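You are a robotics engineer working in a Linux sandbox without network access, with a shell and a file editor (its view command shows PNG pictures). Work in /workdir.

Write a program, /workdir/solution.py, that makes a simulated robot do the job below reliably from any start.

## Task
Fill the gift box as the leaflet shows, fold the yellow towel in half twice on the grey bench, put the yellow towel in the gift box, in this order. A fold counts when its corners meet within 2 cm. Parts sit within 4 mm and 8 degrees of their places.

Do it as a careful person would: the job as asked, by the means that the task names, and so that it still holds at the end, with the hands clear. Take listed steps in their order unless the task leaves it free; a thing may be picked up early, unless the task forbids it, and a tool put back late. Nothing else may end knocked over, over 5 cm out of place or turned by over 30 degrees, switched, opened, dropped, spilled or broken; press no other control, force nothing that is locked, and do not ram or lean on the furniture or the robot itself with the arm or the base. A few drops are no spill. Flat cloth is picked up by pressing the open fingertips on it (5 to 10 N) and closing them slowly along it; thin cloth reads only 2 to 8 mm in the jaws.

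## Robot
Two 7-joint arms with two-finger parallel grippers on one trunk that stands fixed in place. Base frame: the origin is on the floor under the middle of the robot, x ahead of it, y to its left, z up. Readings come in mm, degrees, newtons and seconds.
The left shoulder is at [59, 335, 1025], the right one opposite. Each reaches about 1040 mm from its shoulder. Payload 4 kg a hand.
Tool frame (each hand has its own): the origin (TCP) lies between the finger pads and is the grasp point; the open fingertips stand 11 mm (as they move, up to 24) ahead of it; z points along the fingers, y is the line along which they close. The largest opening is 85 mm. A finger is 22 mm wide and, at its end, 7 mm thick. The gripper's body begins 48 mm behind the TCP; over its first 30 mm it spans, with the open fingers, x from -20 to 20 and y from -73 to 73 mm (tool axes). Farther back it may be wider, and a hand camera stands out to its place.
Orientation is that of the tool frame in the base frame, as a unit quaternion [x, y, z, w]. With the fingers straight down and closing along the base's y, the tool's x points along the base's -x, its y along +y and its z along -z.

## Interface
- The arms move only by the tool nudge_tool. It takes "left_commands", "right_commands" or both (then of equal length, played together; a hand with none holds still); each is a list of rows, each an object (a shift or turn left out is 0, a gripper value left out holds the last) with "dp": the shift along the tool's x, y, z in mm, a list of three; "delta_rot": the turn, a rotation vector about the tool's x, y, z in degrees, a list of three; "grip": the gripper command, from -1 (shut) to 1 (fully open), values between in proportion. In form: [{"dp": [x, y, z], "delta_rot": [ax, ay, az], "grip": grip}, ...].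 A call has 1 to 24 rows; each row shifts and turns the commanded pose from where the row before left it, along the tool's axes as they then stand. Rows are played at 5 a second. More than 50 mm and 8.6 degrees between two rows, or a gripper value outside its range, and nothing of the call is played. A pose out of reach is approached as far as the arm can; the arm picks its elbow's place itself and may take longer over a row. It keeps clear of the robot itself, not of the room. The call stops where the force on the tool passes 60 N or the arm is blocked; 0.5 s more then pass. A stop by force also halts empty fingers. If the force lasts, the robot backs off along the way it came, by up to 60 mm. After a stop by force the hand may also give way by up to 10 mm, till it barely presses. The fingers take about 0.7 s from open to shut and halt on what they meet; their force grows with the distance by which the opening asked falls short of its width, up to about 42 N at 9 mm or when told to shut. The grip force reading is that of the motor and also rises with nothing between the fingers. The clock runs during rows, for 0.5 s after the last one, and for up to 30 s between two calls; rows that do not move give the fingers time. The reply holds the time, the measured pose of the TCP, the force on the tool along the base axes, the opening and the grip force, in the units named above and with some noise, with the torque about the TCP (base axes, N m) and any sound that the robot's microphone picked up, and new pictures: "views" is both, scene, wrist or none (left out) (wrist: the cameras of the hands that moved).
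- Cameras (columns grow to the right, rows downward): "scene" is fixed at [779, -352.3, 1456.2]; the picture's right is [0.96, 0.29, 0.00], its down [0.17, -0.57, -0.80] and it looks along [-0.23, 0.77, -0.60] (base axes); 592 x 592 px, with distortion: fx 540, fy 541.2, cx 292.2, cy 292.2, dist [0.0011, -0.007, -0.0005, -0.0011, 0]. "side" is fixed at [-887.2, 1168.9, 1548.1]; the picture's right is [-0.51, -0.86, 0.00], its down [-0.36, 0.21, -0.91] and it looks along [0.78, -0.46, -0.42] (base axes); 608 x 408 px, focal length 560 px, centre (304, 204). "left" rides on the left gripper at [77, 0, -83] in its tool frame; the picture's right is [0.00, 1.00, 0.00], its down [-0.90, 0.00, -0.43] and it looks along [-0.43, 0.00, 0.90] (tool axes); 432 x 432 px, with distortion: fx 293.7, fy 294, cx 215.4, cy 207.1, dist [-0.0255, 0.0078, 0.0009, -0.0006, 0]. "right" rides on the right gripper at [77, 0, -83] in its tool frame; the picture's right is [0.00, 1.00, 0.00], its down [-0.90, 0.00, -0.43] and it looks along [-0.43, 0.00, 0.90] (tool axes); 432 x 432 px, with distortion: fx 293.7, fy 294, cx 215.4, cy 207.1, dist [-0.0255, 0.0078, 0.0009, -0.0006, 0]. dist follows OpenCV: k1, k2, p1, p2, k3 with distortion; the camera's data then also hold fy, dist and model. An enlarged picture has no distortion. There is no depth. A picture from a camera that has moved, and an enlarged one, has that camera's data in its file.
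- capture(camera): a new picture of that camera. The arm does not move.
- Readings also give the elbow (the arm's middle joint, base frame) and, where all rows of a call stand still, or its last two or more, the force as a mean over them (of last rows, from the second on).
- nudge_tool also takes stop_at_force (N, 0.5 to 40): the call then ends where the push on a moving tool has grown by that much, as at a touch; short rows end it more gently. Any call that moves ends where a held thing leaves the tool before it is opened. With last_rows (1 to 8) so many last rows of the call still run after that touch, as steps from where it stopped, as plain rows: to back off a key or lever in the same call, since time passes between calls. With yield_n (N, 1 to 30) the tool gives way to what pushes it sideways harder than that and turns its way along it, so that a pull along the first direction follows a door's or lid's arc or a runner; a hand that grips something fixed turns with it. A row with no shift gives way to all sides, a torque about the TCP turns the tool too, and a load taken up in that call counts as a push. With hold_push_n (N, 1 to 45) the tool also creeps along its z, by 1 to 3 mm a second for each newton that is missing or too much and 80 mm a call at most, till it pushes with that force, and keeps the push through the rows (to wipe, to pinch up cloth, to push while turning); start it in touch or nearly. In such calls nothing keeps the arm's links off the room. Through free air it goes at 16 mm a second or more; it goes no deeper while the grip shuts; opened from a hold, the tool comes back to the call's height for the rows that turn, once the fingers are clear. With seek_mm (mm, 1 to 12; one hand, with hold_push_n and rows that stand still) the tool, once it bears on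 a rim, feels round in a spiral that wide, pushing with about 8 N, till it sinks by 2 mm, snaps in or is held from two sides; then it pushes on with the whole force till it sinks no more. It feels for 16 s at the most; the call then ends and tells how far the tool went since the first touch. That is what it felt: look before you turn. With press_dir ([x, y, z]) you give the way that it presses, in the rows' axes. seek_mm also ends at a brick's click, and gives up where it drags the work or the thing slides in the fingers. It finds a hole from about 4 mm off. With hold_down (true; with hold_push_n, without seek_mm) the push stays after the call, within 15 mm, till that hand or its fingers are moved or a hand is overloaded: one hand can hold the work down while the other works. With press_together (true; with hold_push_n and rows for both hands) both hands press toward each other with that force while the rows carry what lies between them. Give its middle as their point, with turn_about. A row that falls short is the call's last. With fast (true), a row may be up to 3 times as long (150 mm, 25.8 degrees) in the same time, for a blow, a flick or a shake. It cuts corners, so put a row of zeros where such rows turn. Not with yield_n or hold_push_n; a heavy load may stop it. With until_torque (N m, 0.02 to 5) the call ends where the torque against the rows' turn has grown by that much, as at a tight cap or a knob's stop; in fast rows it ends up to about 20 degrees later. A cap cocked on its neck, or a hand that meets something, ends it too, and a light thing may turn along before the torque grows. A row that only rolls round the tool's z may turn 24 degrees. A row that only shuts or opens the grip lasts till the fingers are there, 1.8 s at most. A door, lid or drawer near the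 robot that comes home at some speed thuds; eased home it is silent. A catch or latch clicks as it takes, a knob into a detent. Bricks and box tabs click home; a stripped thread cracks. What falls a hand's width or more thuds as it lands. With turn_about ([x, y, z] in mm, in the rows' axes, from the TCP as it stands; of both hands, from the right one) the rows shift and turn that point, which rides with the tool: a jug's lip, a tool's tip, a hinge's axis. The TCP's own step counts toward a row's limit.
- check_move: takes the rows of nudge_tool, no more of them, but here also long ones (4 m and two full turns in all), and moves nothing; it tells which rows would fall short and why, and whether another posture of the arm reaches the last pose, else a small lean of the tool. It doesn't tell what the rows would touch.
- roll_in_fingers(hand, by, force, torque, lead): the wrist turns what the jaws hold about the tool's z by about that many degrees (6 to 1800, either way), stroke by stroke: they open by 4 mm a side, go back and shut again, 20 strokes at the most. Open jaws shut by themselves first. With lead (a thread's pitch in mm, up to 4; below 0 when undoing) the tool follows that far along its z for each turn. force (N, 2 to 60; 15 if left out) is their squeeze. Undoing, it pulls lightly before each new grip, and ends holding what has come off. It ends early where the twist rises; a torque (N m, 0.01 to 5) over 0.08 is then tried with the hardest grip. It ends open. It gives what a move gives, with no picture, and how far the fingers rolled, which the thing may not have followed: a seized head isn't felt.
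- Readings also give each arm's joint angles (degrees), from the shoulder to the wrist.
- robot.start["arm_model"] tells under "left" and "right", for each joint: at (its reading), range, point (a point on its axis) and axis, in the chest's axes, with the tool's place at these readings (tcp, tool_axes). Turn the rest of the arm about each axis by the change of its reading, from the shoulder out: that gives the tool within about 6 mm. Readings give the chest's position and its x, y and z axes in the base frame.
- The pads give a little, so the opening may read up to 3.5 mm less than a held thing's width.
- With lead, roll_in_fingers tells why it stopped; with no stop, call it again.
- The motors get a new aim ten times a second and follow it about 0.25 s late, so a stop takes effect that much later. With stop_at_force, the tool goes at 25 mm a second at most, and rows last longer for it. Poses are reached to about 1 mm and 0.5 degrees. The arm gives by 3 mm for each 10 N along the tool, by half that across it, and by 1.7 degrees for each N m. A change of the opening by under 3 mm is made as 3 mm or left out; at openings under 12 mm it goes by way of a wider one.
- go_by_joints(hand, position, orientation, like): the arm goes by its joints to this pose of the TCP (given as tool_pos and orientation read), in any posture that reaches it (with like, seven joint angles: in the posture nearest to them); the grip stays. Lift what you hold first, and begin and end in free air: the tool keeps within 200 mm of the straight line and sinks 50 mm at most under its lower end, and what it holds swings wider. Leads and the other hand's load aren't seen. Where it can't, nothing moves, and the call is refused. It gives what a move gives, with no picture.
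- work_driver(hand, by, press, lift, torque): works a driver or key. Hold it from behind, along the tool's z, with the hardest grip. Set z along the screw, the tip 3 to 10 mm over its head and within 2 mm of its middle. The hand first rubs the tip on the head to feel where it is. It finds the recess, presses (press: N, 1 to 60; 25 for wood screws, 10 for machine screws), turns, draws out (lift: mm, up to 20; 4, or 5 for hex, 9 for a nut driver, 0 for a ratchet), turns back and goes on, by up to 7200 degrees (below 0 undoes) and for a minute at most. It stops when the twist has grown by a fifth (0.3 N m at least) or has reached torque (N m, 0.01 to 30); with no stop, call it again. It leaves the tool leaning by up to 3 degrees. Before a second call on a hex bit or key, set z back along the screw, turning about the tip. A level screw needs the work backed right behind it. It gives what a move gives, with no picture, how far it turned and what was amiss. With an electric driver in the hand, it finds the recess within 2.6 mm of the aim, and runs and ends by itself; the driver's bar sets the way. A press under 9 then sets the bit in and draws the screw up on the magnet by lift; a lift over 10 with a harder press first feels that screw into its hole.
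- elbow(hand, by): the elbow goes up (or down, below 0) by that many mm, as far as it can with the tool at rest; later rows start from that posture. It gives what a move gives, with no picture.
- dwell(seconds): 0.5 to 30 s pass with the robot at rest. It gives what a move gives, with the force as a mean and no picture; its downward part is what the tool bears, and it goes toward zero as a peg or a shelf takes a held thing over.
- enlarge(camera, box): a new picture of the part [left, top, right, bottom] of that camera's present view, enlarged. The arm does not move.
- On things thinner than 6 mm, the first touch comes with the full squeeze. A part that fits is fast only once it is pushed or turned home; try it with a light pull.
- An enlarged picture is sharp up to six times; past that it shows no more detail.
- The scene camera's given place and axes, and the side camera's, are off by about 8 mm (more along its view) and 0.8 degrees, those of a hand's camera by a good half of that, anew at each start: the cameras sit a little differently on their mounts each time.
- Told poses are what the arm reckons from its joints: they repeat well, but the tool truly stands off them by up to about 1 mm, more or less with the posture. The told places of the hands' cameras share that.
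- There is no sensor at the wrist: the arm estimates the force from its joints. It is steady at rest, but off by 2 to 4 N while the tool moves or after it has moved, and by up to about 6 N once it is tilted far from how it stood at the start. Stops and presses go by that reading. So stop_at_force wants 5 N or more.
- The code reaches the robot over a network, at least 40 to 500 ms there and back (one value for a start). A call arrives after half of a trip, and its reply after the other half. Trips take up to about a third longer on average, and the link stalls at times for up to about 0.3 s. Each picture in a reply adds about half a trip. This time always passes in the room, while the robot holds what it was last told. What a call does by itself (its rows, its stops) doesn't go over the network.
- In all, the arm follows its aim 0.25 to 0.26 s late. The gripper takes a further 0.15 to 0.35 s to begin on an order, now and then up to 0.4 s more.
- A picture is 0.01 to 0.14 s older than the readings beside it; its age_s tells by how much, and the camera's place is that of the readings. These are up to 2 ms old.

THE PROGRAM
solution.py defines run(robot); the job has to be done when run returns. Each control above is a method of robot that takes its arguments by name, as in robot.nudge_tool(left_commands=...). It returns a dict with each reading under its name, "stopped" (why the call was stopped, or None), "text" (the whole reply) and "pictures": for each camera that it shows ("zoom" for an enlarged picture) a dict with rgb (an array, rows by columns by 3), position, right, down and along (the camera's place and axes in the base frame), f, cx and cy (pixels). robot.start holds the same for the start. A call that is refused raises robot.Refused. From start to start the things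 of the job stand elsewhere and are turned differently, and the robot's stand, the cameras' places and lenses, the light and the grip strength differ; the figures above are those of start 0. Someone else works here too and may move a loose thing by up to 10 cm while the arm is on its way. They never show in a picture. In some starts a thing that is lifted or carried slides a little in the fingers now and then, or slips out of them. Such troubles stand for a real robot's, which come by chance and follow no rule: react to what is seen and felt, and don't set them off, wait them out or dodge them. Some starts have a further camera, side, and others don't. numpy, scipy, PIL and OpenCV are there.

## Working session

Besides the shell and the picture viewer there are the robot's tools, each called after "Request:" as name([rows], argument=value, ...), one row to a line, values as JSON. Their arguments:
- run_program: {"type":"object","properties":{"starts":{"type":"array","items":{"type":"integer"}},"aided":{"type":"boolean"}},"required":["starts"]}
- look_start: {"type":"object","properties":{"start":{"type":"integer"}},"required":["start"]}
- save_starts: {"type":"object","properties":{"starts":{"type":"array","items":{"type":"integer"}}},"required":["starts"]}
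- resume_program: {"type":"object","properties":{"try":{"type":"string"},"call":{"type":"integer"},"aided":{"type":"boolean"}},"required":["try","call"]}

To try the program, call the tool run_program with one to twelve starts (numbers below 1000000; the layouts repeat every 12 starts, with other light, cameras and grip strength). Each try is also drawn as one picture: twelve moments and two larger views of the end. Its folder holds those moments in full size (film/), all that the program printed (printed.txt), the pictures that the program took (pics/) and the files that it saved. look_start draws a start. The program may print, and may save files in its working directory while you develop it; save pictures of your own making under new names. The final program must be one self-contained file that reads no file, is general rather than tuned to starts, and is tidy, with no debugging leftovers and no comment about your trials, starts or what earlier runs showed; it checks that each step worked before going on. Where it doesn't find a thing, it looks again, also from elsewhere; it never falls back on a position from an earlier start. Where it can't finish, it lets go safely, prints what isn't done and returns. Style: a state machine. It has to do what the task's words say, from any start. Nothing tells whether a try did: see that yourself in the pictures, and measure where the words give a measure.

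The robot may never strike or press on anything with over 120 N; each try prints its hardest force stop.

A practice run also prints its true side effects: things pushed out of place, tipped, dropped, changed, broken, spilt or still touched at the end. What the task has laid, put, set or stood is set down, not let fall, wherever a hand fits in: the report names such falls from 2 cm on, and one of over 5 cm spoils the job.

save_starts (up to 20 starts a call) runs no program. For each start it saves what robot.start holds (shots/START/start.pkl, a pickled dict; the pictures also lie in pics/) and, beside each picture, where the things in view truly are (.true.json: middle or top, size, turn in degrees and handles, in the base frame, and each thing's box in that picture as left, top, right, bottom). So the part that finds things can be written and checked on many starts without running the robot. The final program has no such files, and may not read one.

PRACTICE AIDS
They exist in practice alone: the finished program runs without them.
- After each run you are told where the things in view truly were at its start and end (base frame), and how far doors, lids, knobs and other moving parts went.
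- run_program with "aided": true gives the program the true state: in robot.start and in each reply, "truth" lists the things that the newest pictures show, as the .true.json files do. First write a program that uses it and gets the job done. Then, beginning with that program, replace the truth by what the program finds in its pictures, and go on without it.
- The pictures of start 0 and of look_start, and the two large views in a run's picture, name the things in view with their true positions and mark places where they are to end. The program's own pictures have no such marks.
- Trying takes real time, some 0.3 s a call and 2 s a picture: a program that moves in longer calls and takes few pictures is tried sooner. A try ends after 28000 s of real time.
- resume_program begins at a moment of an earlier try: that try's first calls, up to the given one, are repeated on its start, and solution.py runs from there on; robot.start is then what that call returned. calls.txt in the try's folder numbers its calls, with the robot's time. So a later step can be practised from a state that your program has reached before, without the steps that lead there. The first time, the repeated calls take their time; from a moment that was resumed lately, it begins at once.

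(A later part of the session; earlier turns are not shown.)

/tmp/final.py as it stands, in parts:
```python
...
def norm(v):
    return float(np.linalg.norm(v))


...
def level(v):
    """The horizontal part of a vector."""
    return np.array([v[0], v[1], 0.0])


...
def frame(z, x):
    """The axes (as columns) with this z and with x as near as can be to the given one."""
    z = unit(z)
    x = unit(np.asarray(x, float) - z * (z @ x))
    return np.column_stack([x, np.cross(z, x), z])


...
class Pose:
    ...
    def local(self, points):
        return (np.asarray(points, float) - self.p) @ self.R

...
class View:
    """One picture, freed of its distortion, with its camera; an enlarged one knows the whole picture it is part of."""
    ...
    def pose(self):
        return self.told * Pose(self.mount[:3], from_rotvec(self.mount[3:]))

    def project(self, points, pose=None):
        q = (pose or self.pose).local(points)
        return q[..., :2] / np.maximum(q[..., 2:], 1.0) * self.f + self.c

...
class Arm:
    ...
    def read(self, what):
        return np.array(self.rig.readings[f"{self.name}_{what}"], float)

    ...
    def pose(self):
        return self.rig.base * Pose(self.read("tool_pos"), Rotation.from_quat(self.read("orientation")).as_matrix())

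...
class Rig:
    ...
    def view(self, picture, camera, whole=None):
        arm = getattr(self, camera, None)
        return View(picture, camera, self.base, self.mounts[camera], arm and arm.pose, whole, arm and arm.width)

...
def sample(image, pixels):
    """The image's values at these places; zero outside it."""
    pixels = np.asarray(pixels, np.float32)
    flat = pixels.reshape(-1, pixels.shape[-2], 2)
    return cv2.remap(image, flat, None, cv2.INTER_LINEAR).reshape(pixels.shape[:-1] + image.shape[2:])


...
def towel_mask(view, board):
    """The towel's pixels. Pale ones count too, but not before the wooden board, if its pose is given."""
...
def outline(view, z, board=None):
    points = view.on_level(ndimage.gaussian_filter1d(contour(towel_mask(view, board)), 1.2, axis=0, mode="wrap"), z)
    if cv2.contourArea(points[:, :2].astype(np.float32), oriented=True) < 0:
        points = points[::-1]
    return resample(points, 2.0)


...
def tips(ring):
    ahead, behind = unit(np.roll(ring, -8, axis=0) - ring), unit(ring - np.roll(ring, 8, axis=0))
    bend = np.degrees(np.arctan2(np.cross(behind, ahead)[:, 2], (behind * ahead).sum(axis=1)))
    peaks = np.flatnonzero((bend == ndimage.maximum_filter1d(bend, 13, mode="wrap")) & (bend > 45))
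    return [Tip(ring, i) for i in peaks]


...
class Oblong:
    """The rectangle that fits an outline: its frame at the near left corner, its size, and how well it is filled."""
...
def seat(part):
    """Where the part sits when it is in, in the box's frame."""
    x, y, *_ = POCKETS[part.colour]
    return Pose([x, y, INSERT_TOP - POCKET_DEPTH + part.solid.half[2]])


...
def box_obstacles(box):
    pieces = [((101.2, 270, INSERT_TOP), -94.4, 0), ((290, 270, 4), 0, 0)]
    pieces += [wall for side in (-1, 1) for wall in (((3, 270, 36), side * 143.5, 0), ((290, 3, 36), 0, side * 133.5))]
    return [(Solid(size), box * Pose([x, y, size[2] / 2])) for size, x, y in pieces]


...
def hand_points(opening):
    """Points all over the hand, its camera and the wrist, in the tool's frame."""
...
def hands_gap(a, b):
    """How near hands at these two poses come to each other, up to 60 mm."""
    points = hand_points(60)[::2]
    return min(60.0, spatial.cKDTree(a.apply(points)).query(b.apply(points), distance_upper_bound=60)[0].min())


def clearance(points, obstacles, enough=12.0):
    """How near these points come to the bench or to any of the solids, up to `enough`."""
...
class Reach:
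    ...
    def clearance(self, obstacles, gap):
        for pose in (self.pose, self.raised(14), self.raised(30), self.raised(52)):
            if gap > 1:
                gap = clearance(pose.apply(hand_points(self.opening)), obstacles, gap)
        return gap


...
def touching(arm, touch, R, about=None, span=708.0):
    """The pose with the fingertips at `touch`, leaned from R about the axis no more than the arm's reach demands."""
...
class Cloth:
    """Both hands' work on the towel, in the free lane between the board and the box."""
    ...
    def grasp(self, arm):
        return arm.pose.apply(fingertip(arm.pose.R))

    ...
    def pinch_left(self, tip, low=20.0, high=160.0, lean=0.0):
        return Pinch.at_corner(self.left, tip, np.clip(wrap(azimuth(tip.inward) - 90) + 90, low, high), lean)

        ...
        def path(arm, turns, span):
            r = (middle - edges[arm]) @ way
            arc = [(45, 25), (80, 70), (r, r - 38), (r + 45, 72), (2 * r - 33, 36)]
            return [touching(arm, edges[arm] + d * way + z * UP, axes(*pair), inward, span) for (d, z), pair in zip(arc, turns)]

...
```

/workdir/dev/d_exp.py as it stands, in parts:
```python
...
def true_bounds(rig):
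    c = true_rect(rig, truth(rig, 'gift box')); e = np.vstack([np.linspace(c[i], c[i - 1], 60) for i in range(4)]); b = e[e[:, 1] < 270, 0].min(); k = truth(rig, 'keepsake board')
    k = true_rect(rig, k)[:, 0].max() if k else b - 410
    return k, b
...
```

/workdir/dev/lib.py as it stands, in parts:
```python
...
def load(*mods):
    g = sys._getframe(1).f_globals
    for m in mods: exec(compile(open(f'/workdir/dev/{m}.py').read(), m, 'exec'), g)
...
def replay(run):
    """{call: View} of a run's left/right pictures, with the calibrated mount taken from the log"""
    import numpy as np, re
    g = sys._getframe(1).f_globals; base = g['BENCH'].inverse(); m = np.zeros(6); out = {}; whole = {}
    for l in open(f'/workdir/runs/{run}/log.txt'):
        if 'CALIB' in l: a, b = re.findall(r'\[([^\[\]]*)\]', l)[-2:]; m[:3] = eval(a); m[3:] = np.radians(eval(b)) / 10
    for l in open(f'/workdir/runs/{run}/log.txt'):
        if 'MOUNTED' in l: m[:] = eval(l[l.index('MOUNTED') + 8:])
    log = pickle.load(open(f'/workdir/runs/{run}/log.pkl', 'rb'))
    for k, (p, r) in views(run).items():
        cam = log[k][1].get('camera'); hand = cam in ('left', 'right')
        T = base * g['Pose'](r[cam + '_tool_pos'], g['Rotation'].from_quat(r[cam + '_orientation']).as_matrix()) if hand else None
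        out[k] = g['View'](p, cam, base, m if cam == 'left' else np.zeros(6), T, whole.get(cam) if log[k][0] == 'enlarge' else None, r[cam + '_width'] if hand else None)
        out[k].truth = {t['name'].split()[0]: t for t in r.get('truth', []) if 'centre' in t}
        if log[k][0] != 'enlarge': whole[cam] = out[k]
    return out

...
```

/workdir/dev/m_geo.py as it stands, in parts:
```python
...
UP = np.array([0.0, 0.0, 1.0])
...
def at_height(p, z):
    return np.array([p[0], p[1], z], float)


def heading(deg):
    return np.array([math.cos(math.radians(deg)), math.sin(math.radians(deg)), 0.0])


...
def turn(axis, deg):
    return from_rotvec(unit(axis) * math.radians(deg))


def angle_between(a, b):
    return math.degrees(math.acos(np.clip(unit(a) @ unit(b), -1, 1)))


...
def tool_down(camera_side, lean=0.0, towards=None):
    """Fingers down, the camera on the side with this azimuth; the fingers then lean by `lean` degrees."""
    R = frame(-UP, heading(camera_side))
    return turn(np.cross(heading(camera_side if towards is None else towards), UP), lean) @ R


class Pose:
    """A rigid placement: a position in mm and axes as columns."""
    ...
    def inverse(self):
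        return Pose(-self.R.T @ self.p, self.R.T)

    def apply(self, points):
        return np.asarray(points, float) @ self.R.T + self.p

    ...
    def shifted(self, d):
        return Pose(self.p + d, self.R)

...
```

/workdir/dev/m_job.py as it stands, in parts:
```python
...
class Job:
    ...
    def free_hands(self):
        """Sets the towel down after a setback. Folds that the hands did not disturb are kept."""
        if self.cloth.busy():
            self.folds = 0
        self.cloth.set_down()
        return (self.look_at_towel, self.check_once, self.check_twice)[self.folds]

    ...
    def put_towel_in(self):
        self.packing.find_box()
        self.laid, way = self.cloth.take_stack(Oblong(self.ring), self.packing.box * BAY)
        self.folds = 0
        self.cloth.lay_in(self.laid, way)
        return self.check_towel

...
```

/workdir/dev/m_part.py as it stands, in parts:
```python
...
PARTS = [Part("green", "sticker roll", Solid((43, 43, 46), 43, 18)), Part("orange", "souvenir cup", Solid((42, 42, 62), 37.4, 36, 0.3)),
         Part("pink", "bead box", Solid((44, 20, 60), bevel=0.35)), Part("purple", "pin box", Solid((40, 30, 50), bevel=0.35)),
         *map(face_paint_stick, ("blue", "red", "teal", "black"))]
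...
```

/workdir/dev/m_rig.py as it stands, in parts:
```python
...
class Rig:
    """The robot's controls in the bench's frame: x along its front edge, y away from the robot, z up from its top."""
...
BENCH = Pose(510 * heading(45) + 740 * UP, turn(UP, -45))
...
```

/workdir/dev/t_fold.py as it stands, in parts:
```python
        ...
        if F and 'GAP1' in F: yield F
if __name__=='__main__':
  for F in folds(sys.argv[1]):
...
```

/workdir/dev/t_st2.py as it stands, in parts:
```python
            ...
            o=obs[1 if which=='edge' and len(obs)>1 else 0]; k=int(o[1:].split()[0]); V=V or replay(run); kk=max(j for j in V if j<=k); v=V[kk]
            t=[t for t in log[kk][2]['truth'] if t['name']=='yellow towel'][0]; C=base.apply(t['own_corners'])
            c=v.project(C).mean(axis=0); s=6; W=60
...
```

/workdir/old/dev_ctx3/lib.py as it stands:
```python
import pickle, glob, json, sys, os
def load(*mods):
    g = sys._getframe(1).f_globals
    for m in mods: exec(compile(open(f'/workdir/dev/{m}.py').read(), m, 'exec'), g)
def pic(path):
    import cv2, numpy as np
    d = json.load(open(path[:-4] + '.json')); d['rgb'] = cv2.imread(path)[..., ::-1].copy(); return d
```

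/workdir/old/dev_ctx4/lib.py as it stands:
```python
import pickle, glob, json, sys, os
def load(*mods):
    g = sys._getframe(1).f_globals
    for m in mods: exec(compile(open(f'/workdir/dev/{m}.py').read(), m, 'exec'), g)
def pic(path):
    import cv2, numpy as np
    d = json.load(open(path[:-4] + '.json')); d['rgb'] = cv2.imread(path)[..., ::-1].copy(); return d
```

```bash
cd /workdir/dev; cat fake.py | head -40; cat > t_nc3.py <<'E'
from lib import *
import re
load('m_geo','m_kin','m_rig','d_exp','m_col','m_out','m_box','m_part','m_hand','m_plan','m_pack','m_cloth')
note=lambda *a:None
base=BENCH.inverse()
class Rb: pass
for a in sys.argv[1:]:
    run,k=a.split(':'); k=int(k); L=open(f'/workdir/runs/{run}/log.txt').read().split('\n'); log=pickle.load(open(f'/workdir/runs/{run}/log.pkl','rb'))
    acc={}
    for n,kw,r in log[:k+1]: acc.update(r)
    rb=Rb(); rb.start=dict(log[0][2],pictures={}); rig=Rig(rb,BENCH); rig.readings.update(acc); V=replay(run); v=V[k]
    t=[t for t in log[k][2]['truth'] if t['name']=='gift box'] or [t for t in log[0][2]['truth'] if t['name']=='gift box']; t=t[0]
    box=Pose(at_height(base.apply(t['centre']),0),turn(UP,t['yaw']+45.)); obs=box_obstacles(box)+[(p.solid,box*seat(p)) for p in PARTS]
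    c=Cloth.__new__(Cloth); c.rig,c.left,c.right,c.obstacles=rig,rig.left,rig.right,obs
    held=c.grasp(c.right); tip=max([t for t in tips(outline(v,4.0)) if t.flaw<1.2 and t.p[1]<160],key=lambda t:t.p[0])
    s=f'{a[-7:]} {(tip.p-held)[:2].round()}'
    for dx,dz,yaw in ((0,0,0),(0,60,0),(35,60,0),(0,0,20),(0,50,20),(0,50,35),(30,50,30)):
        try: P=touching(c.right,held+[dx,0,dz],turn(UP,yaw)@tool_down(95,45,90),heading(yaw),712)
        except Trouble: s+=' | X'; continue
        g=[]
        for side,lean in ((140,-15),(140,-28),(170,-28),(175,-40),(175,-52)):
            p=c.pinch_left(tip,side,side+10,lean); g.append(round(min(hands_gap(p.pose.shifted(z*UP),P) for z in (0,40,80))))
        s+=f' | {g} c{clearance(P.apply(hand_points(5)),obs,40):.0f} l{angle_between(P.R[:,2],-UP):.0f}'.replace(', ',',')
    print(s)
E
python3 t_nc3.py 052_start133:180 052_start138:73 052_start138:140 052_start139:226 052_start139:248 052_start140:123 052_start134:80; cat m_geo.py | grep -n 'def tool_down' -A8; grep -n 'def span' -B1 -A8 m_kin.py
```

```text
"""kinematic stand-in for the robot: checks that the arms can follow the rows"""
from lib import *
load('m_geo','m_kin','m_rig','d_exp','m_col','m_out','m_box','m_part','m_hand','m_cloth')
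def note(*a): pass
class Fake:
    class Refused(Exception): pass
    def __init__(s,n):
        s.start=pickle.load(open(f'/workdir/shots/{n}/start.pkl','rb')); s.r={k:v for k,v in s.start.items()}
        s.r['truth']=json.load(open(f'/workdir/shots/{n}/pics/000_scene.true.json'))['things']; s.start['truth']=s.r['truth']
        s.K={h:Kinematics(s.start['arm_model'][h],Pose(s.start['chest position'])) for h in('left','right')}
        s.P={h:Pose(s.r[h+'_tool_pos'],Rotation.from_quat(s.r[h+'_orientation']).as_matrix()) for h in s.K}; s.t=0; s.tag=''
    def put(s,h,P,q):
        s.P[h]=P; s.r[h+'_tool_pos']=P.p; s.r[h+'_orientation']=Rotation.from_matrix(P.R).as_quat(); s.r[h+'_joint angles']=q; s.r[h+'_width']=5
    def gap(s):
        A,Bb=[np.vstack([k[0],k[1].backed(60).p]) for k in (s.K[h].skeleton(s.r[h+'_joint angles']) for h in('left','right'))]
        f=lambda X:np.vstack([np.linspace(X[i],X[i+1],12) for i in range(3)])
        return np.linalg.norm(f(A)[:,None]-f(Bb)[None],axis=2).min()
    def nudge_tool(s,left_commands=None,right_commands=None,**kw):
        runs={}
        for h,rows in(('left',left_commands),('right',right_commands)):
            if not rows: continue
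            ps=[s.P[h]]
            for r in rows: ps.append(ps[-1]*Pose(r.get('dp',[0,0,0]),from_rotvec(np.radians(r.get('delta_rot',[0,0,0])))))
            f=s.K[h].follow(ps,np.array(s.r[h+'_joint angles']),True)
            if f is None: print('  FAIL',s.tag,h,BENCH.local(ps[-1].p).round(),[int(s.K[h].follow([p]) is not None) for p in ps],np.round(s.r[h+'_joint angles'])); f=(0,[s.K[h].follow([ps[-1]])[1][0]]*len(ps))
            runs[h]=(ps,f[1]); 
        g=1e9;sl=1e9
        for i in range(len(ps)):
            for h,(p,q) in runs.items(): s.put(h,p[i],q[i]); sl=min(sl,s.K[h].slack(q[i]))
            g=min(g,s.gap())
        s.t+=len(ps)*.2+.6
        if g<120 or sl<3: print('  tight',s.tag,'gap',round(g),'slack',round(sl),str({h:(BENCH.local(s.P[h].p).round().astype(int).tolist(),np.round(s.r[h+'_joint angles']).astype(int).tolist()) for h in s.P}).replace(', ',','))
        return dict(s.r,stopped=None)
    def go_by_joints(s,hand,position,orientation,like):
        print('  swing',s.tag,hand,BENCH.local(position).round(),np.round(like)); s.t+=4
        s.put(hand,Pose(position,Rotation.from_quat(orientation).as_matrix()),np.array(like)); return dict(s.r,stopped=None)
133:180 [ -73. -135.] | [2,1,6,18,23] c40 l45 | [2,5,15,37,47] c40 l46 | [7,22,46,60,60] c40 l46 | [3,5,24,30,32] c37 l48 | [3,6,28,44,54] c40 l49 | [7,16,45,57,59] c40 l61 | [29,38,60,60,60] c40 l57
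t138:73 [ -57. -152.] | [2,3,3,8,18] c40 l46 | [3,4,9,30,44] c40 l47 | [8,11,40,59,60] c40 l46 | [2,4,17,28,30] c38 l48 | [2,4,20,33,44] c40 l49 | [5,11,30,47,56] c40 l59 | [25,31,53,60,60] c40 l55
138:140 [ -46. -178.] | [3,2,8,11,14] c40 l46 | [4,6,4,31,49] c40 l47 | [13,7,36,60,60] c40 l46 | [5,4,16,29,38] c39 l48 | [4,4,24,41,50] c40 l49 | [7,18,35,47,56] c40 l59 | [25,37,54,60,60] c40 l55
139:226 [ -61. -119.] | [1,2,2,5,10] c40 l46 | [2,4,7,22,39] c40 l47 | [5,12,30,55,60] c40 l46 | [2,2,10,13,15] c40 l48 | [2,4,20,37,46] c40 l49 | [2,11,32,48,52] c40 l59 | [15,31,59,60,60] c40 l55
139:248 [ -79. -148.] | [2,1,14,27,33] c40 l45 | [3,4,26,46,56] c40 l47 | [12,30,56,60,60] c40 l46 | [2,9,34,41,43] c39 l48 | [6,14,35,52,60] c40 l49 | [20,25,49,60,60] c40 l59 | [41,47,60,60,60] c40 l55
140:123 [ -74. -119.] | [0,2,2,11,14] c40 l47 | [2,2,10,32,43] c40 l48 | [6,19,41,60,60] c40 l47 | [1,2,17,22,25] c35 l48 | [2,4,30,44,49] c40 l49 | [5,17,42,55,56] c40 l58 | [26,38,60,60,60] c40 l54
t134:80 [-101. -176.] | [13,15,31,48,57] c40 l47 | [12,17,48,60,60] c40 l48 | [36,51,60,60,60] c40 l47 | [29,36,60,60,60] c40 l48 | [29,44,60,60,60] c40 l49 | [51,57,60,60,60] c40 l58 | [60,60,60,60,60] c40 l54
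73:def tool_down(camera_side, lean=0.0, towards=None):
74-    """Fingers down, the camera on the side with this azimuth; the fingers then lean by `lean` degrees."""
75-    R = frame(-UP, heading(camera_side))
76-    return turn(np.cross(heading(camera_side if towards is None else towards), UP), lean) @ R
77-
78-
79-class Pose:
80-    """A rigid placement: a position in mm and axes as columns."""
81-
30-
31:    def span(self, pose):
32-        """How far the wrist is from the shoulder."""
33-        return norm(pose.backed(self.hand).p - self.shoulder)
34-
35-    def postures(self, pose):
36-        """Joint angles, elbow places and swivel angles of the postures that reach the pose."""
37-        wrist = pose.p - self.hand * pose.R[:, 2]
38-        span = norm(wrist - self.shoulder)
39-        if not 230 < span < self.upper + self.fore - 8:
```

```bash
cd /workdir/dev; grep -n 'def sample' -A6 m_*.py; grep -n 'def balanced' -A12 m_col.py; cat > t_edge.py <<'E'
from lib import *
import re
load('m_geo','m_kin','m_rig','d_exp','m_col','m_out','m_box','m_part','m_hand'); from mont import mont
note=lambda *a:None
base=BENCH.inverse()
if not os.path.exists('/tmp/stacks.pkl'):
    out=[]
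    for d in sorted(glob.glob('/workdir/runs/04[5-9]_*')+glob.glob('/workdir/runs/05*_*')):
        run=os.path.basename(d)
        if not os.path.exists(d+'/log.pkl'): continue
        L=open(d+'/log.txt').read().split('\n'); log=pickle.load(open(d+'/log.pkl','rb')); V=None; state=None; n=0
        for l in L:
            if 'STATE' in l: state=l.split()[3]
            if 'GAP2' in l: n=0
            if 'OBLONG' in l and state in('check_twice','check_towel'):
                k=int(l[1:].split()[0]); V=V or replay(run); kk=max(j for j in V if j<=k and not V[j].whole); v=V[kk]
                t=[t for t in log[kk][2].get('truth',[]) if t['name']=='yellow towel']
                if t: out.append((run,kk,'box' if state=='check_towel' else 'edge' if n else 'bench',dict(rgb=v.rgb,f=v.f,c=v.c,size=v.size,told=(v.told.p,v.told.R),mount=v.mount,opening=v.opening,camera=v.camera),base.apply(t[0]['own_corners'])))
                n+=1
    pickle.dump(out,open('/tmp/stacks.pkl','wb'))
def stacks():
    for run,k,kind,d,C in pickle.load(open('/tmp/stacks.pkl','rb')):
        v=View.__new__(View); v.__dict__.update(d); v.told=Pose(*d['told']); v.whole=None; v.cache={}; v.tool=None
        yield run,k,kind,v,C
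if __name__=='__main__':
    import collections; print(collections.Counter((r[:3],kind) for r,k,kind,v,C in stacks()))
E
python3 t_edge.py
```

```text
m_col.py:24:def sample(image, pixels):
m_col.py-25-    """The image's values at these places; zero outside it."""
m_col.py-26-    pixels = np.asarray(pixels, np.float32)
m_col.py-27-    flat = pixels.reshape(-1, pixels.shape[-2], 2)
m_col.py-28-    return cv2.remap(image, flat, None, cv2.INTER_LINEAR).reshape(pixels.shape[:-1] + image.shape[2:])
m_col.py-29-
m_col.py-30-
43:def balanced(view):
44-    """The picture as floats, with the colour cast taken out and the bench's grey at a fixed brightness."""
45-    rgb = cv2.GaussianBlur(view.rgb, (0, 0), 0.7).astype(np.float32)
46-    grid = np.stack(np.meshgrid(*(np.arange(8, n - 8, 4) for n in view.size)), axis=-1)
47-    colours = sample(rgb, grid)
48-    if view.whole:
49-        there = sample(balanced(view.whole), view.whole.project(view.pose.p + 1e4 * view.rays(grid)))
50-        return rgb * (there.mean(axis=(0, 1)) / colours.mean(axis=(0, 1))).astype(np.float32)
51-    x, y, _ = np.moveaxis(view.on_level(grid, 0.0), 2, 0)
52-    for grey in (greys(colours[(x > -450) & (x < 650) & (y > 0) & (y < 500)]), greys(colours.reshape(-1, 3))):
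53-        if len(grey) > 100:
54-            return rgb / cast_of(grey) * np.float32(GREY / np.percentile(grey.mean(axis=1), 58))
55-    return rgb
Counter({('049', 'bench'): 11, ('051', 'edge'): 11, ('049', 'edge'): 10, ('049', 'box'): 9, ('051', 'bench'): 9, ('051', 'box'): 9, ('047', 'bench'): 6, ('047', 'edge'): 6, ('047', 'box'): 6, ('052', 'bench'): 6, ('052', 'edge'): 6, ('052', 'box'): 6, ('048', 'bench'): 2, ('048', 'edge'): 2, ('048', 'box'): 2})
```

```bash
cd /workdir/dev; cat > t_edge2.py <<'E'
from t_edge import *
def top_edge(view, ring, stack):
    xs, ys = np.arange(-20.0, 62.0), np.arange(12.0, 70.0, 2.0)
    rgb = cv2.GaussianBlur(view.rgb, (0, 0), 0.5).astype(np.float32) + 8
    inner = ndimage.binary_erosion(towel_mask(view, None), iterations=3).astype(np.float32)
    best = np.zeros(len(xs)); 
    for slope in np.arange(-0.3, 0.11, 0.025):
        x, y = np.meshgrid(xs, ys)
        pixels = view.project(stack.frame.apply(np.stack([x + slope * y, y, 0 * x + 26], axis=-1)))
        strip = np.log(sample(rgb, pixels)); ok = sample(inner, pixels) > 0.99
        lum = strip[..., :2].mean(axis=2); pale = strip[..., 2] - lum
        e = ndimage.gaussian_filter1d(lum, 1.0, axis=1, order=1) - ndimage.gaussian_filter1d(lum, 4.0, axis=1, order=1)
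        p = -ndimage.gaussian_filter1d(pale, 1.5, axis=1, order=2)
        r = (np.abs((e * ok).mean(axis=0)) + 0.35 * np.maximum((p * ok).mean(axis=0), 0)) * 1000
        best = np.maximum(best, r)
    return xs, best
ims=[]; rows=[]
for run,k,kind,v,C in stacks():
    if kind!=sys.argv[1]: continue
    ring=outline(v,14.0); st=Oblong(ring); xs,r=top_edge(v,ring,st); c=st.frame.local(C); loc=st.frame.local(ring)
    left=loc[loc[:,1]<30,0].min(); top=c[c[:,2].argmax()]
    pk=[(int(xs[i]-left),round(float(r[i]))) for i in range(1,len(xs)-1) if r[i]>=r[max(0,i-2):i+3].max() and r[i]>3.5]
    worst=max(norm((C[a]-C[b])[:2]) for a in range(4) for b in range(4))
    print(run[1:3],run[-3:],f'worst {worst:.0f} dx {np.ptp(c[:,0]):.0f} dy {np.ptp(c[:,1]):.0f} top-min {top[0]-c[:,0].min():.0f} top-left {top[0]-left:.0f}',st.size.round(1),st.overall.round(1),pk)
E
python3 t_edge2.py bench
```

```text
47 t72 worst 17 dx 17 dy 5 top-min 17 top-left 19 [146.4 208.2] [148.5 213.3] [(20, 31), (35, 4)]
47 t73 worst 21 dx 13 dy 16 top-min 13 top-left 16 [145.9 208. ] [148.2 214.2] [(15, 24), (29, 5)]
47 t78 worst 19 dx 14 dy 13 top-min 14 top-left 16 [145.2 210.3] [147.6 217.7] [(12, 27), (29, 5)]
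47 t80 worst 15 dx 15 dy 5 top-min 15 top-left 16 [146.4 213.6] [149.8 217. ] [(8, 13), (18, 20)]
47 t81 worst 14 dx 12 dy 7 top-min 12 top-left 18 [148.4 206.5] [169.8 215.5] [(2, 43), (5, 41), (14, 30)]
47 t82 worst 16 dx 15 dy 6 top-min 15 top-left 18 [144.4 209.4] [148.6 212.5] [(15, 19), (18, 19), (31, 7)]
48 t89 worst 13 dx 13 dy 4 top-min 13 top-left 17 [146.4 211.1] [149.1 214.3] [(9, 16), (16, 30)]
48 t91 worst 15 dx 15 dy 3 top-min 15 top-left 17 [146.2 208.8] [149.8 212.3] [(14, 45)]
49 108 worst 28 dx 26 dy 11 top-min 26 top-left 27 [144.4 214.2] [151.6 218.1] [(12, 6), (27, 15), (61, 4)]
49 109 worst 14 dx 14 dy 3 top-min 14 top-left 16 [146.5 209.4] [150.  213.6] [(16, 28)]
49 110 worst 20 dx 18 dy 10 top-min 18 top-left 20 [146.2 211.7] [148.  216.5] [(17, 36), (26, 11), (34, 9), (55, 4)]
49 111 worst 13 dx 12 dy 5 top-min 12 top-left 14 [146.4 213.6] [152.8 217. ] [(1, 12), (5, 16), (14, 27), (34, 4), (41, 5), (52, 4)]
49 112 worst 15 dx 15 dy 9 top-min 15 top-left 17 [144.6 211.6] [147.6 215. ] [(7, 28), (17, 23)]
49 113 worst 14 dx 13 dy 9 top-min 13 top-left 16 [143.5 211.4] [146.5 216.4] [(17, 27)]
49 115 worst 18 dx 13 dy 14 top-min 13 top-left 19 [145.7 216.2] [149.3 220.8] [(19, 30)]
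49 116 worst 22 dx 16 dy 18 top-min 16 top-left 22 [142.2 208.1] [145.1 216.7] [(17, 33), (33, 6), (38, 6), (41, 4), (60, 5)]
49 117 worst 19 dx 19 dy 6 top-min 15 top-left 19 [154.1 211.8] [173.1 229.1] [(15, 33), (30, 9), (39, 4)]
49 118 worst 25 dx 25 dy 6 top-min 25 top-left 26 [145.8 209.8] [151.4 212.9] [(25, 43), (42, 7), (59, 4)]
49 119 worst 14 dx 14 dy 6 top-min 14 top-left 18 [146.1 212.1] [150.  216.5] [(18, 30), (33, 10)]
51 120 worst 14 dx 13 dy 5 top-min 9 top-left 8 [146.4 209.9] [149.7 213.7] [(7, 9), (20, 4)]
51 121 worst 27 dx 27 dy 4 top-min 16 top-left 18 [150.5 212.3] [154.6 217.4] [(17, 22)]
51 122 worst 27 dx 26 dy 8 top-min 10 top-left 12 [151.7 212.6] [153.8 217.7] [(12, 16)]
51 124 worst 15 dx 14 dy 9 top-min 6 top-left 7 [148.7 210.3] [178.6 237.9] [(8, 31)]
51 126 worst 27 dx 27 dy 6 top-min 13 top-left 16 [151.6 212. ] [155.3 215.9] [(14, 31), (28, 6)]
51 128 worst 26 dx 25 dy 8 top-min 14 top-left 17 [150.2 211. ] [154.5 214.4] [(3, 4), (17, 24), (29, 6)]
51 129 worst 13 dx 12 dy 12 top-min 4 top-left 4 [151.9 210.3] [179.9 223.7] [(-2, 8), (2, 15), (5, 15), (14, 12), (19, 9), (24, 8)]
51 130 worst 13 dx 11 dy 13 top-min 4 top-left 5 [145.9 210.3] [149.1 214. ] [(2, 15), (10, 7), (21, 9)]
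51 131 worst 14 dx 14 dy 4 top-min 6 top-left 8 [147.4 212.8] [149.5 217.4] [(4, 6), (9, 12)]
52 132 worst 34 dx 32 dy 17 top-min 32 top-left 34 [143.5 212. ] [147.7 218. ] [(13, 11), (16, 11), (24, 18), (35, 22)]
52 134 worst 20 dx 15 dy 14 top-min 15 top-left 19 [147. 216.] [150.2 222. ] [(9, 12), (17, 20), (34, 8)]
52 135 worst 17 dx 9 dy 16 top-min 8 top-left 8 [147.2 207.4] [154.1 214.6] [(4, 44), (8, 42), (31, 5)]
52 137 worst 26 dx 8 dy 26 top-min 3 top-left 4 [141.9 217. ] [145.1 224.3] [(1, 4), (10, 8), (14, 8), (53, 5)]
52 140 worst 19 dx 19 dy 12 top-min 19 top-left 19 [141.7 210.6] [147.3 215.4] [(13, 18), (19, 20)]
52 143 worst 14 dx 13 dy 11 top-min 4 top-left 7 [143.6 210.2] [148.3 217.8] [(7, 20), (24, 8)]
```

```bash
cd /workdir/dev; python3 t_edge2.py edge | cut -c1-130; cat > t_edge3.py <<'E'
from t_edge import *
ims=[]
for run,k,kind,v,C in stacks():
    if kind!='box': continue
    ring=outline(v,18.0); st=Oblong(ring); m=C.mean(axis=0); mid=ring.mean(axis=0)
    R=st.frame.R if st.size[0]<st.size[1] else st.frame.R@turn(UP,90)
    if (m-mid)@R[:,1]>0: R=R@turn(UP,180)
    F=Pose(level(mid),R); loc=F.local(ring); st=Oblong(loc); c=st.frame.local(F.local(C)); loc=st.frame.local(loc)
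    worst=max(norm((C[a]-C[b])[:2]) for a in range(4) for b in range(4))
    near=loc[(loc[:,0]<60)]; 
    print(run[1:3],run[-3:],f'worst {worst:.0f} dx {np.ptp(c[:,0]):.0f} dy {np.ptp(c[:,1]):.0f}',st.size.round(1),st.overall.round(1),f'{st.fill:.3f} left-part len {np.ptp(near[:,1]):.1f}', np.round(c[np.argsort(c[:,2])]).astype(int).tolist(), 'cam',F.local(v.pose.p).round())
E
python3 t_edge3.py | sed 's/, /,/g'
```

```text
47 t72 worst 18 dx 16 dy 8 top-min 16 top-left 20 [145.7 211.6] [150.8 214.4] [(6, 26), (20, 20), (33, 4), (37, 5)]
47 t73 worst 21 dx 14 dy 16 top-min 14 top-left 18 [146. 213.] [152.8 220.4] [(8, 24)]
47 t78 worst 20 dx 13 dy 15 top-min 13 top-left 18 [145.2 216.2] [150.  221.7] [(8, 29), (30, 5), (36, 6)]
47 t80 worst 16 dx 15 dy 6 top-min 15 top-left 19 [146.3 218.6] [151.6 221. ] [(6, 24), (19, 20)]
47 t81 worst 14 dx 12 dy 6 top-min 12 top-left 18 [143.8 214.6] [151.6 216.7] [(9, 25), (35, 4)]
47 t82 worst 16 dx 15 dy 6 top-min 15 top-left 20 [144.6 213.7] [152.4 217.1] [(8, 26), (20, 28), (32, 7)]
48 t89 worst 12 dx 12 dy 4 top-min 12 top-left 17 [145.9 216.4] [151.3 219.3] [(9, 27), (18, 20), (34, 4)]
48 t91 worst 14 dx 14 dy 6 top-min 14 top-left 17 [144.6 214.5] [151.5 216.5] [(7, 35), (19, 22), (35, 5)]
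49 108 worst 27 dx 25 dy 10 top-min 25 top-left 29 [144.8 220. ] [155.  224.7] [(7, 11), (23, 10), (29, 13), (63, 4)]
49 109 worst 14 dx 14 dy 4 top-min 14 top-left 18 [146.2 214.3] [152.6 218.1] [(7, 34)]
49 110 worst 20 dx 17 dy 11 top-min 17 top-left 20 [146.1 216.6] [148.7 218.5] [(6, 25), (18, 33), (37, 7), (61, 4)]
49 111 worst 13 dx 12 dy 5 top-min 12 top-left 16 [144.5 217.5] [150.  220.9] [(6, 19), (11, 22), (15, 29), (30, 4)]
49 112 worst 15 dx 15 dy 11 top-min 15 top-left 17 [144.  216.5] [148.8 220.6] [(7, 24), (17, 32), (31, 7)]
49 113 worst 15 dx 14 dy 12 top-min 14 top-left 19 [143.1 216.4] [147.4 220.4] [(9, 29)]
49 115 worst 18 dx 13 dy 14 top-min 13 top-left 21 [145.3 222.5] [150.8 228.8] [(13, 28), (21, 42)]
49 116 worst 22 dx 16 dy 20 top-min 16 top-left 24 [142.1 212.6] [147.7 217.2] [(12, 27), (21, 29)]
49 117 worst 19 dx 18 dy 6 top-min 12 top-left 18 [148.5 219.6] [154.7 223. ] [(10, 21), (18, 19), (29, 9)]
49 119 worst 14 dx 13 dy 7 top-min 13 top-left 18 [145.5 217.9] [151.5 220.9] [(10, 28), (20, 38), (33, 7), (64, 4)]
51 120 worst 15 dx 14 dy 5 top-min 9 top-left 9 [145.9 214.4] [151.4 219. ] [(7, 30), (22, 4)]
51 121 worst 26 dx 26 dy 5 top-min 14 top-left 20 [150.6 217.4] [157.1 221.8] [(8, 31), (18, 24)]
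51 122 worst 27 dx 26 dy 8 top-min 9 top-left 12 [151.2 218.1] [155.2 222.8] [(7, 25), (28, 4)]
51 124 worst 15 dx 15 dy 8 top-min 6 top-left 8 [147.3 217.6] [150.5 221.5] [(2, 4), (13, 9)]
51 126 worst 26 dx 26 dy 6 top-min 13 top-left 18 [150.8 217.6] [157.3 220.9] [(8, 31), (35, 4)]
51 126 worst 26 dx 26 dy 6 top-min 13 top-left 18 [151.3 216.7] [157.3 222.2] [(8, 32), (25, 4)]
51 126 worst 26 dx 26 dy 6 top-min 13 top-left 17 [151.4 216.8] [156. 221.] [(8, 29), (16, 23), (27, 4), (32, 5)]
51 128 worst 25 dx 24 dy 8 top-min 13 top-left 19 [150.2 215.8] [155.3 217.2] [(11, 25), (17, 27), (32, 5)]
51 129 worst 15 dx 13 dy 12 top-min 4 top-left 6 [146.2 217.9] [149.3 221.4] [(9, 26)]
51 130 worst 13 dx 11 dy 13 top-min 4 top-left 7 [146.  215.3] [150.  218.3] [(10, 40)]
51 131 worst 15 dx 15 dy 4 top-min 6 top-left 11 [147.2 218.6] [150.9 221.5] [(11, 30), (26, 4)]
52 132 worst 31 dx 30 dy 15 top-min 30 top-left 36 [142.9 221.9] [153.5 229.1] [(7, 12), (22, 15), (36, 26)]
52 134 worst 20 dx 14 dy 15 top-min 14 top-left 19 [146.7 221.1] [151.6 225.7] [(6, 29), (36, 8)]
52 135 worst 17 dx 10 dy 16 top-min 8 top-left 9 [143.6 219.9] [148.5 223.9] [(9, 30), (13, 27), (23, 4)]
52 137 worst 27 dx 9 dy 27 top-min 4 top-left 8 [142.5 221.2] [147.1 225.2] [(8, 37), (24, 4)]
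52 140 worst 19 dx 18 dy 11 top-min 18 top-left 20 [142.6 216. ] [148.1 217.3] [(6, 23), (17, 18), (22, 21), (64, 4)]
52 143 worst 16 dx 13 dy 11 top-min 4 top-left 10 [143.2 215.9] [150.  219.9] [(11, 28)]
47 t72 worst 18 dx 18 dy 9 [149.7 210.7] [151.3 217.5] 0.949 left-part len 217.5 [[16,-5,7],[9,2,12],[5,4,22],[23,3,27]] cam [100. -33. 519.]
47 t73 worst 15 dx 14 dy 9 [144.9 210.6] [149.  214.2] 0.943 left-part len 214.2 [[14,-1,7],[1,4,14],[0,2,20],[14,9,30]] cam [-130.  -55.  514.]
47 t78 worst 20 dx 15 dy 18 [147.9 207.5] [151.2 214.7] 0.928 left-part len 212.0 [[17,-6,7],[5,10,10],[1,2,21],[13,12,30]] cam [-149.  -23.  517.]
47 t80 worst 17 dx 15 dy 11 [143.7 210.7] [148.2 215.6] 0.939 left-part len 210.6 [[10,6,11],[3,14,12],[1,11,17],[15,3,26]] cam [-86. -44. 510.]
47 t81 worst 14 dx 14 dy 7 [144.8 216.1] [150.1 219.6] 0.934 left-part len 219.3 [[12,2,7],[3,9,11],[1,9,18],[14,9,32]] cam [ 29. -62. 520.]
47 t82 worst 16 dx 16 dy 8 [148.1 212.4] [151.3 217.7] 0.946 left-part len 217.7 [[9,3,7],[3,11,12],[2,10,18],[18,6,31]] cam [116. -78. 514.]
48 t89 worst 21 dx 17 dy 16 [148.4 216.9] [150.4 223.1] 0.942 left-part len 223.1 [[19,-4,8],[7,11,12],[2,8,20],[16,7,27]] cam [ -7. -41. 511.]
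48 t91 worst 15 dx 15 dy 12 [148.9 213.8] [151.  220.3] 0.946 left-part len 220.3 [[13,-3,7],[5,9,12],[3,8,22],[18,4,28]] cam [136. -57. 519.]
49 108 worst 28 dx 25 dy 18 [144.7 213.7] [154.7 217.1] 0.921 left-part len 216.3 [[5,2,7],[-6,20,19],[13,10,21],[19,8,27]] cam [ 99. -37. 518.]
49 109 worst 14 dx 14 dy 5 [144.3 211.4] [147.1 214.5] 0.954 left-part len 214.5 [[13,-3,7],[9,-3,15],[1,2,19],[15,1,28]] cam [-119.  -54.  511.]
49 110 worst 17 dx 15 dy 13 [146.4 213. ] [149.1 218. ] 0.946 left-part len 218.0 [[14,-3,7],[3,4,10],[3,2,20],[18,10,31]] cam [ 30. -32. 518.]
49 111 worst 20 dx 17 dy 16 [147.7 216.4] [153.1 218.8] 0.947 left-part len 218.8 [[11,-1,7],[0,15,11],[4,15,19],[16,6,29]] cam [122. -42. 518.]
49 112 worst 18 dx 17 dy 12 [148.  210.9] [149.8 216.4] 0.954 left-part len 216.4 [[15,-5,7],[2,7,10],[3,5,23],[19,2,28]] cam [ 62.  -5. 513.]
49 113 worst 14 dx 14 dy 3 [145.9 209.2] [149.6 211.3] 0.955 left-part len 209.8 [[7,3,7],[1,5,12],[2,2,19],[15,2,31]] cam [-11. -33. 517.]
49 116 worst 19 dx 13 dy 14 [140.9 211.3] [144.3 214.9] 0.945 left-part len 213.1 [[8,10,7],[5,0,11],[5,-1,19],[18,12,30]] cam [-84. -29. 512.]
49 117 worst 17 dx 17 dy 8 [144.9 212.4] [149.9 216.7] 0.950 left-part len 213.1 [[17,5,7],[8,12,12],[0,9,16],[13,4,30]] cam [ 23. -70. 518.]
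49 119 worst 16 dx 14 dy 11 [146.4 213.7] [150.  217.8] 0.945 left-part len 213.5 [[14,6,7],[4,12,11],[2,7,19],[15,1,30]] cam [-86. -56. 512.]
51 120 worst 29 dx 20 dy 22 [147.5 217.9] [149.9 229.6] 0.924 left-part len 229.6 [[20,-9,8],[4,9,8],[0,12,16],[11,13,28]] cam [108. -36. 523.]
51 121 worst 32 dx 29 dy 12 [149.2 216.4] [153.9 225.5] 0.925 left-part len 224.3 [[29,-5,7],[18,5,10],[-1,7,12],[12,5,26]] cam [-129.  -50.  512.]
51 122 worst 34 dx 31 dy 17 [148.5 217.1] [151.9 225.6] 0.931 left-part len 225.6 [[31,-6,8],[0,7,10],[18,11,10],[8,5,25]] cam [ 29. -31. 522.]
51 124 worst 21 dx 15 dy 17 [147.5 215.6] [149.8 218. ] 0.961 left-part len 218.0 [[15,0,7],[4,17,8],[0,14,17],[8,8,30]] cam [ 57.  -2. 517.]
51 126 worst 28 dx 27 dy 8 [151.3 213.8] [155.6 216.1] 0.954 left-part len 214.7 [[30,1,7],[21,9,11],[2,9,14],[15,4,25]] cam [-145.  -22.  515.]
51 128 worst 26 dx 26 dy 3 [149.1 209.4] [155.6 212.8] 0.935 left-part len 208.9 [[27,0,7],[1,0,10],[20,3,11],[15,3,33]] cam [-84. -37. 512.]
51 129 worst 16 dx 13 dy 11 [144.2 214.4] [147.1 217.3] 0.956 left-part len 214.6 [[11,1,7],[0,11,10],[-2,3,16],[3,1,30]] cam [ 22. -69. 508.]
51 130 worst 17 dx 13 dy 12 [145.5 210.3] [150.7 214.9] 0.935 left-part len 212.5 [[8,1,7],[-5,13,10],[0,1,16],[6,5,29]] cam [110. -77. 513.]
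51 131 worst 15 dx 15 dy 6 [145.  213.8] [147.9 217.2] 0.951 left-part len 212.3 [[17,2,7],[5,8,10],[2,6,17],[9,2,30]] cam [-86. -58. 507.]
52 132 worst 38 dx 37 dy 9 [140.  207.4] [145.9 211.3] 0.937 left-part len 211.2 [[-2,10,7],[35,1,9],[9,1,33],[21,1,37]] cam [105. -39. 506.]
52 134 worst 14 dx 13 dy 9 [149.8 212.2] [153.  216.8] 0.948 left-part len 214.3 [[16,6,7],[6,12,11],[2,3,20],[15,7,28]] cam [ 21. -20. 519.]
52 135 worst 17 dx 13 dy 14 [144.1 209.3] [151.4 213.5] 0.925 left-part len 210.9 [[5,10,7],[-6,15,10],[5,1,17],[7,7,30]] cam [121. -35. 521.]
52 137 worst 20 dx 10 dy 20 [143.  217.8] [147.1 219.7] 0.949 left-part len 218.8 [[11,17,7],[1,6,10],[2,1,21],[4,21,31]] cam [-13. -43. 512.]
52 140 worst 20 dx 20 dy 7 [144.7 209.6] [150.2 215.6] 0.932 left-part len 210.8 [[12,8,7],[0,6,10],[8,1,21],[20,6,36]] cam [-82. -34. 509.]
52 143 worst 14 dx 14 dy 6 [142.4 213.3] [147.3 217.7] 0.944 left-part len 213.9 [[14,4,7],[0,6,9],[0,0,16],[3,7,31]] cam [-90. -59. 521.]
```

```bash
cd /workdir/dev; for p in "052_start133 123 186" "052_start134 128 186" "052_start139 139 200" "052_start142 141 206"; do echo $p; ./lo $p 125 | grep 'PINCH\|TAUT' | sed 's/lean [0-9.]* //'; done
```

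```text
052_start133 123 186
[127 253.5] PINCH left w 6.4 [-52,40,3] c3[1,1,2] 60
[138 279.8] PINCH right w 7 [129,104,3] c1[-115,-24,6] 60
[141 290.8] TAUT 251.1 336.6 stopped 6.4 6.4 [[133,51,363],[100,41,337],[-132,48,451],[-120,65,443]]
[158 332.1] PINCH left w 4.8 [11,256,0] c2[-13,-5,10] 60
[171 362.2] PINCH right w 6.4 [130,53,0] c0[-2,-13,5] 60
[174 374.2] TAUT 358.4 455 None 4.8 6.4 [[222,49,435],[-7,66,344],[-243,53,451],[106,36,267]]
052_start134 128 186
[132 254.8] PINCH left w 7.7 [-150,218,6] c3[-27,-165,-3] 60
[142 280.3] PINCH right w 6.7 [0,126,2] c0[-1,-13,10] 60
[145 291.5] TAUT 242.2 343.6 stopped 7.7 6.5 [[128,44,445],[125,44,456],[-88,38,329],[-87,62,297]]
[162 321.8] PINCH left w 4.3 [77,178,2] c2[1,-15,5] 60
[174 343.8] PINCH right w 4.3 [59,68,0] c0[4,-13,19] 60
[177 355.3] TAUT 350.9 454.3 None 4.1 4.3 [[134,41,452],[-165,76,261],[-330,54,445],[8,93,243]]
052_start139 139 200
[143 251.5] PINCH left w 4.8 [-84,222,6] c2[-13,-170,-3] 60
[154 274.5] PINCH right w 5.2 [71,93,3] c0[13,-7,-2] 58.7
[157 285.5] TAUT 240.7 337.7 stopped 4.4 4.8 [[191,57,443],[182,39,449],[-13,52,328],[-23,40,329]]
[174 313.7] PINCH left w 4.4 [262,232,3] c2[-57,15,0] 60
[182 332] PINCH right w 4 [5,48,5] c3[6,8,-4] 60
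[186 346.1] TAUT 230.3 395.7 stopped 4 3.6 [[-267,23,327],[-66,118,376],[173,54,450],[-103,78,161]]
052_start142 141 206
[145 352.4] PINCH left w 4.5 [-62,218,6] c3[-16,-164,-3] 60
[156 385.4] PINCH right w 6.6 [87,121,1] c0[-1,-11,6] 60
[160 399.8] TAUT 251.5 358.9 stopped 3.8 6.6 [[194,49,443],[191,49,458],[-29,34,337],[-27,63,309]]
[177 438.3] PINCH left w 6.3 [82,289,5] c3[60,-20,-1] 60
[188 468.2] PINCH right w 4.9 [111,114,3] c1[4,-5,-2] 60
[192 482.2] TAUT 247.1 355.2 stopped 4.9 3.8 [[199,41,450],[197,78,443],[-15,55,334],[-4,77,345]]
```

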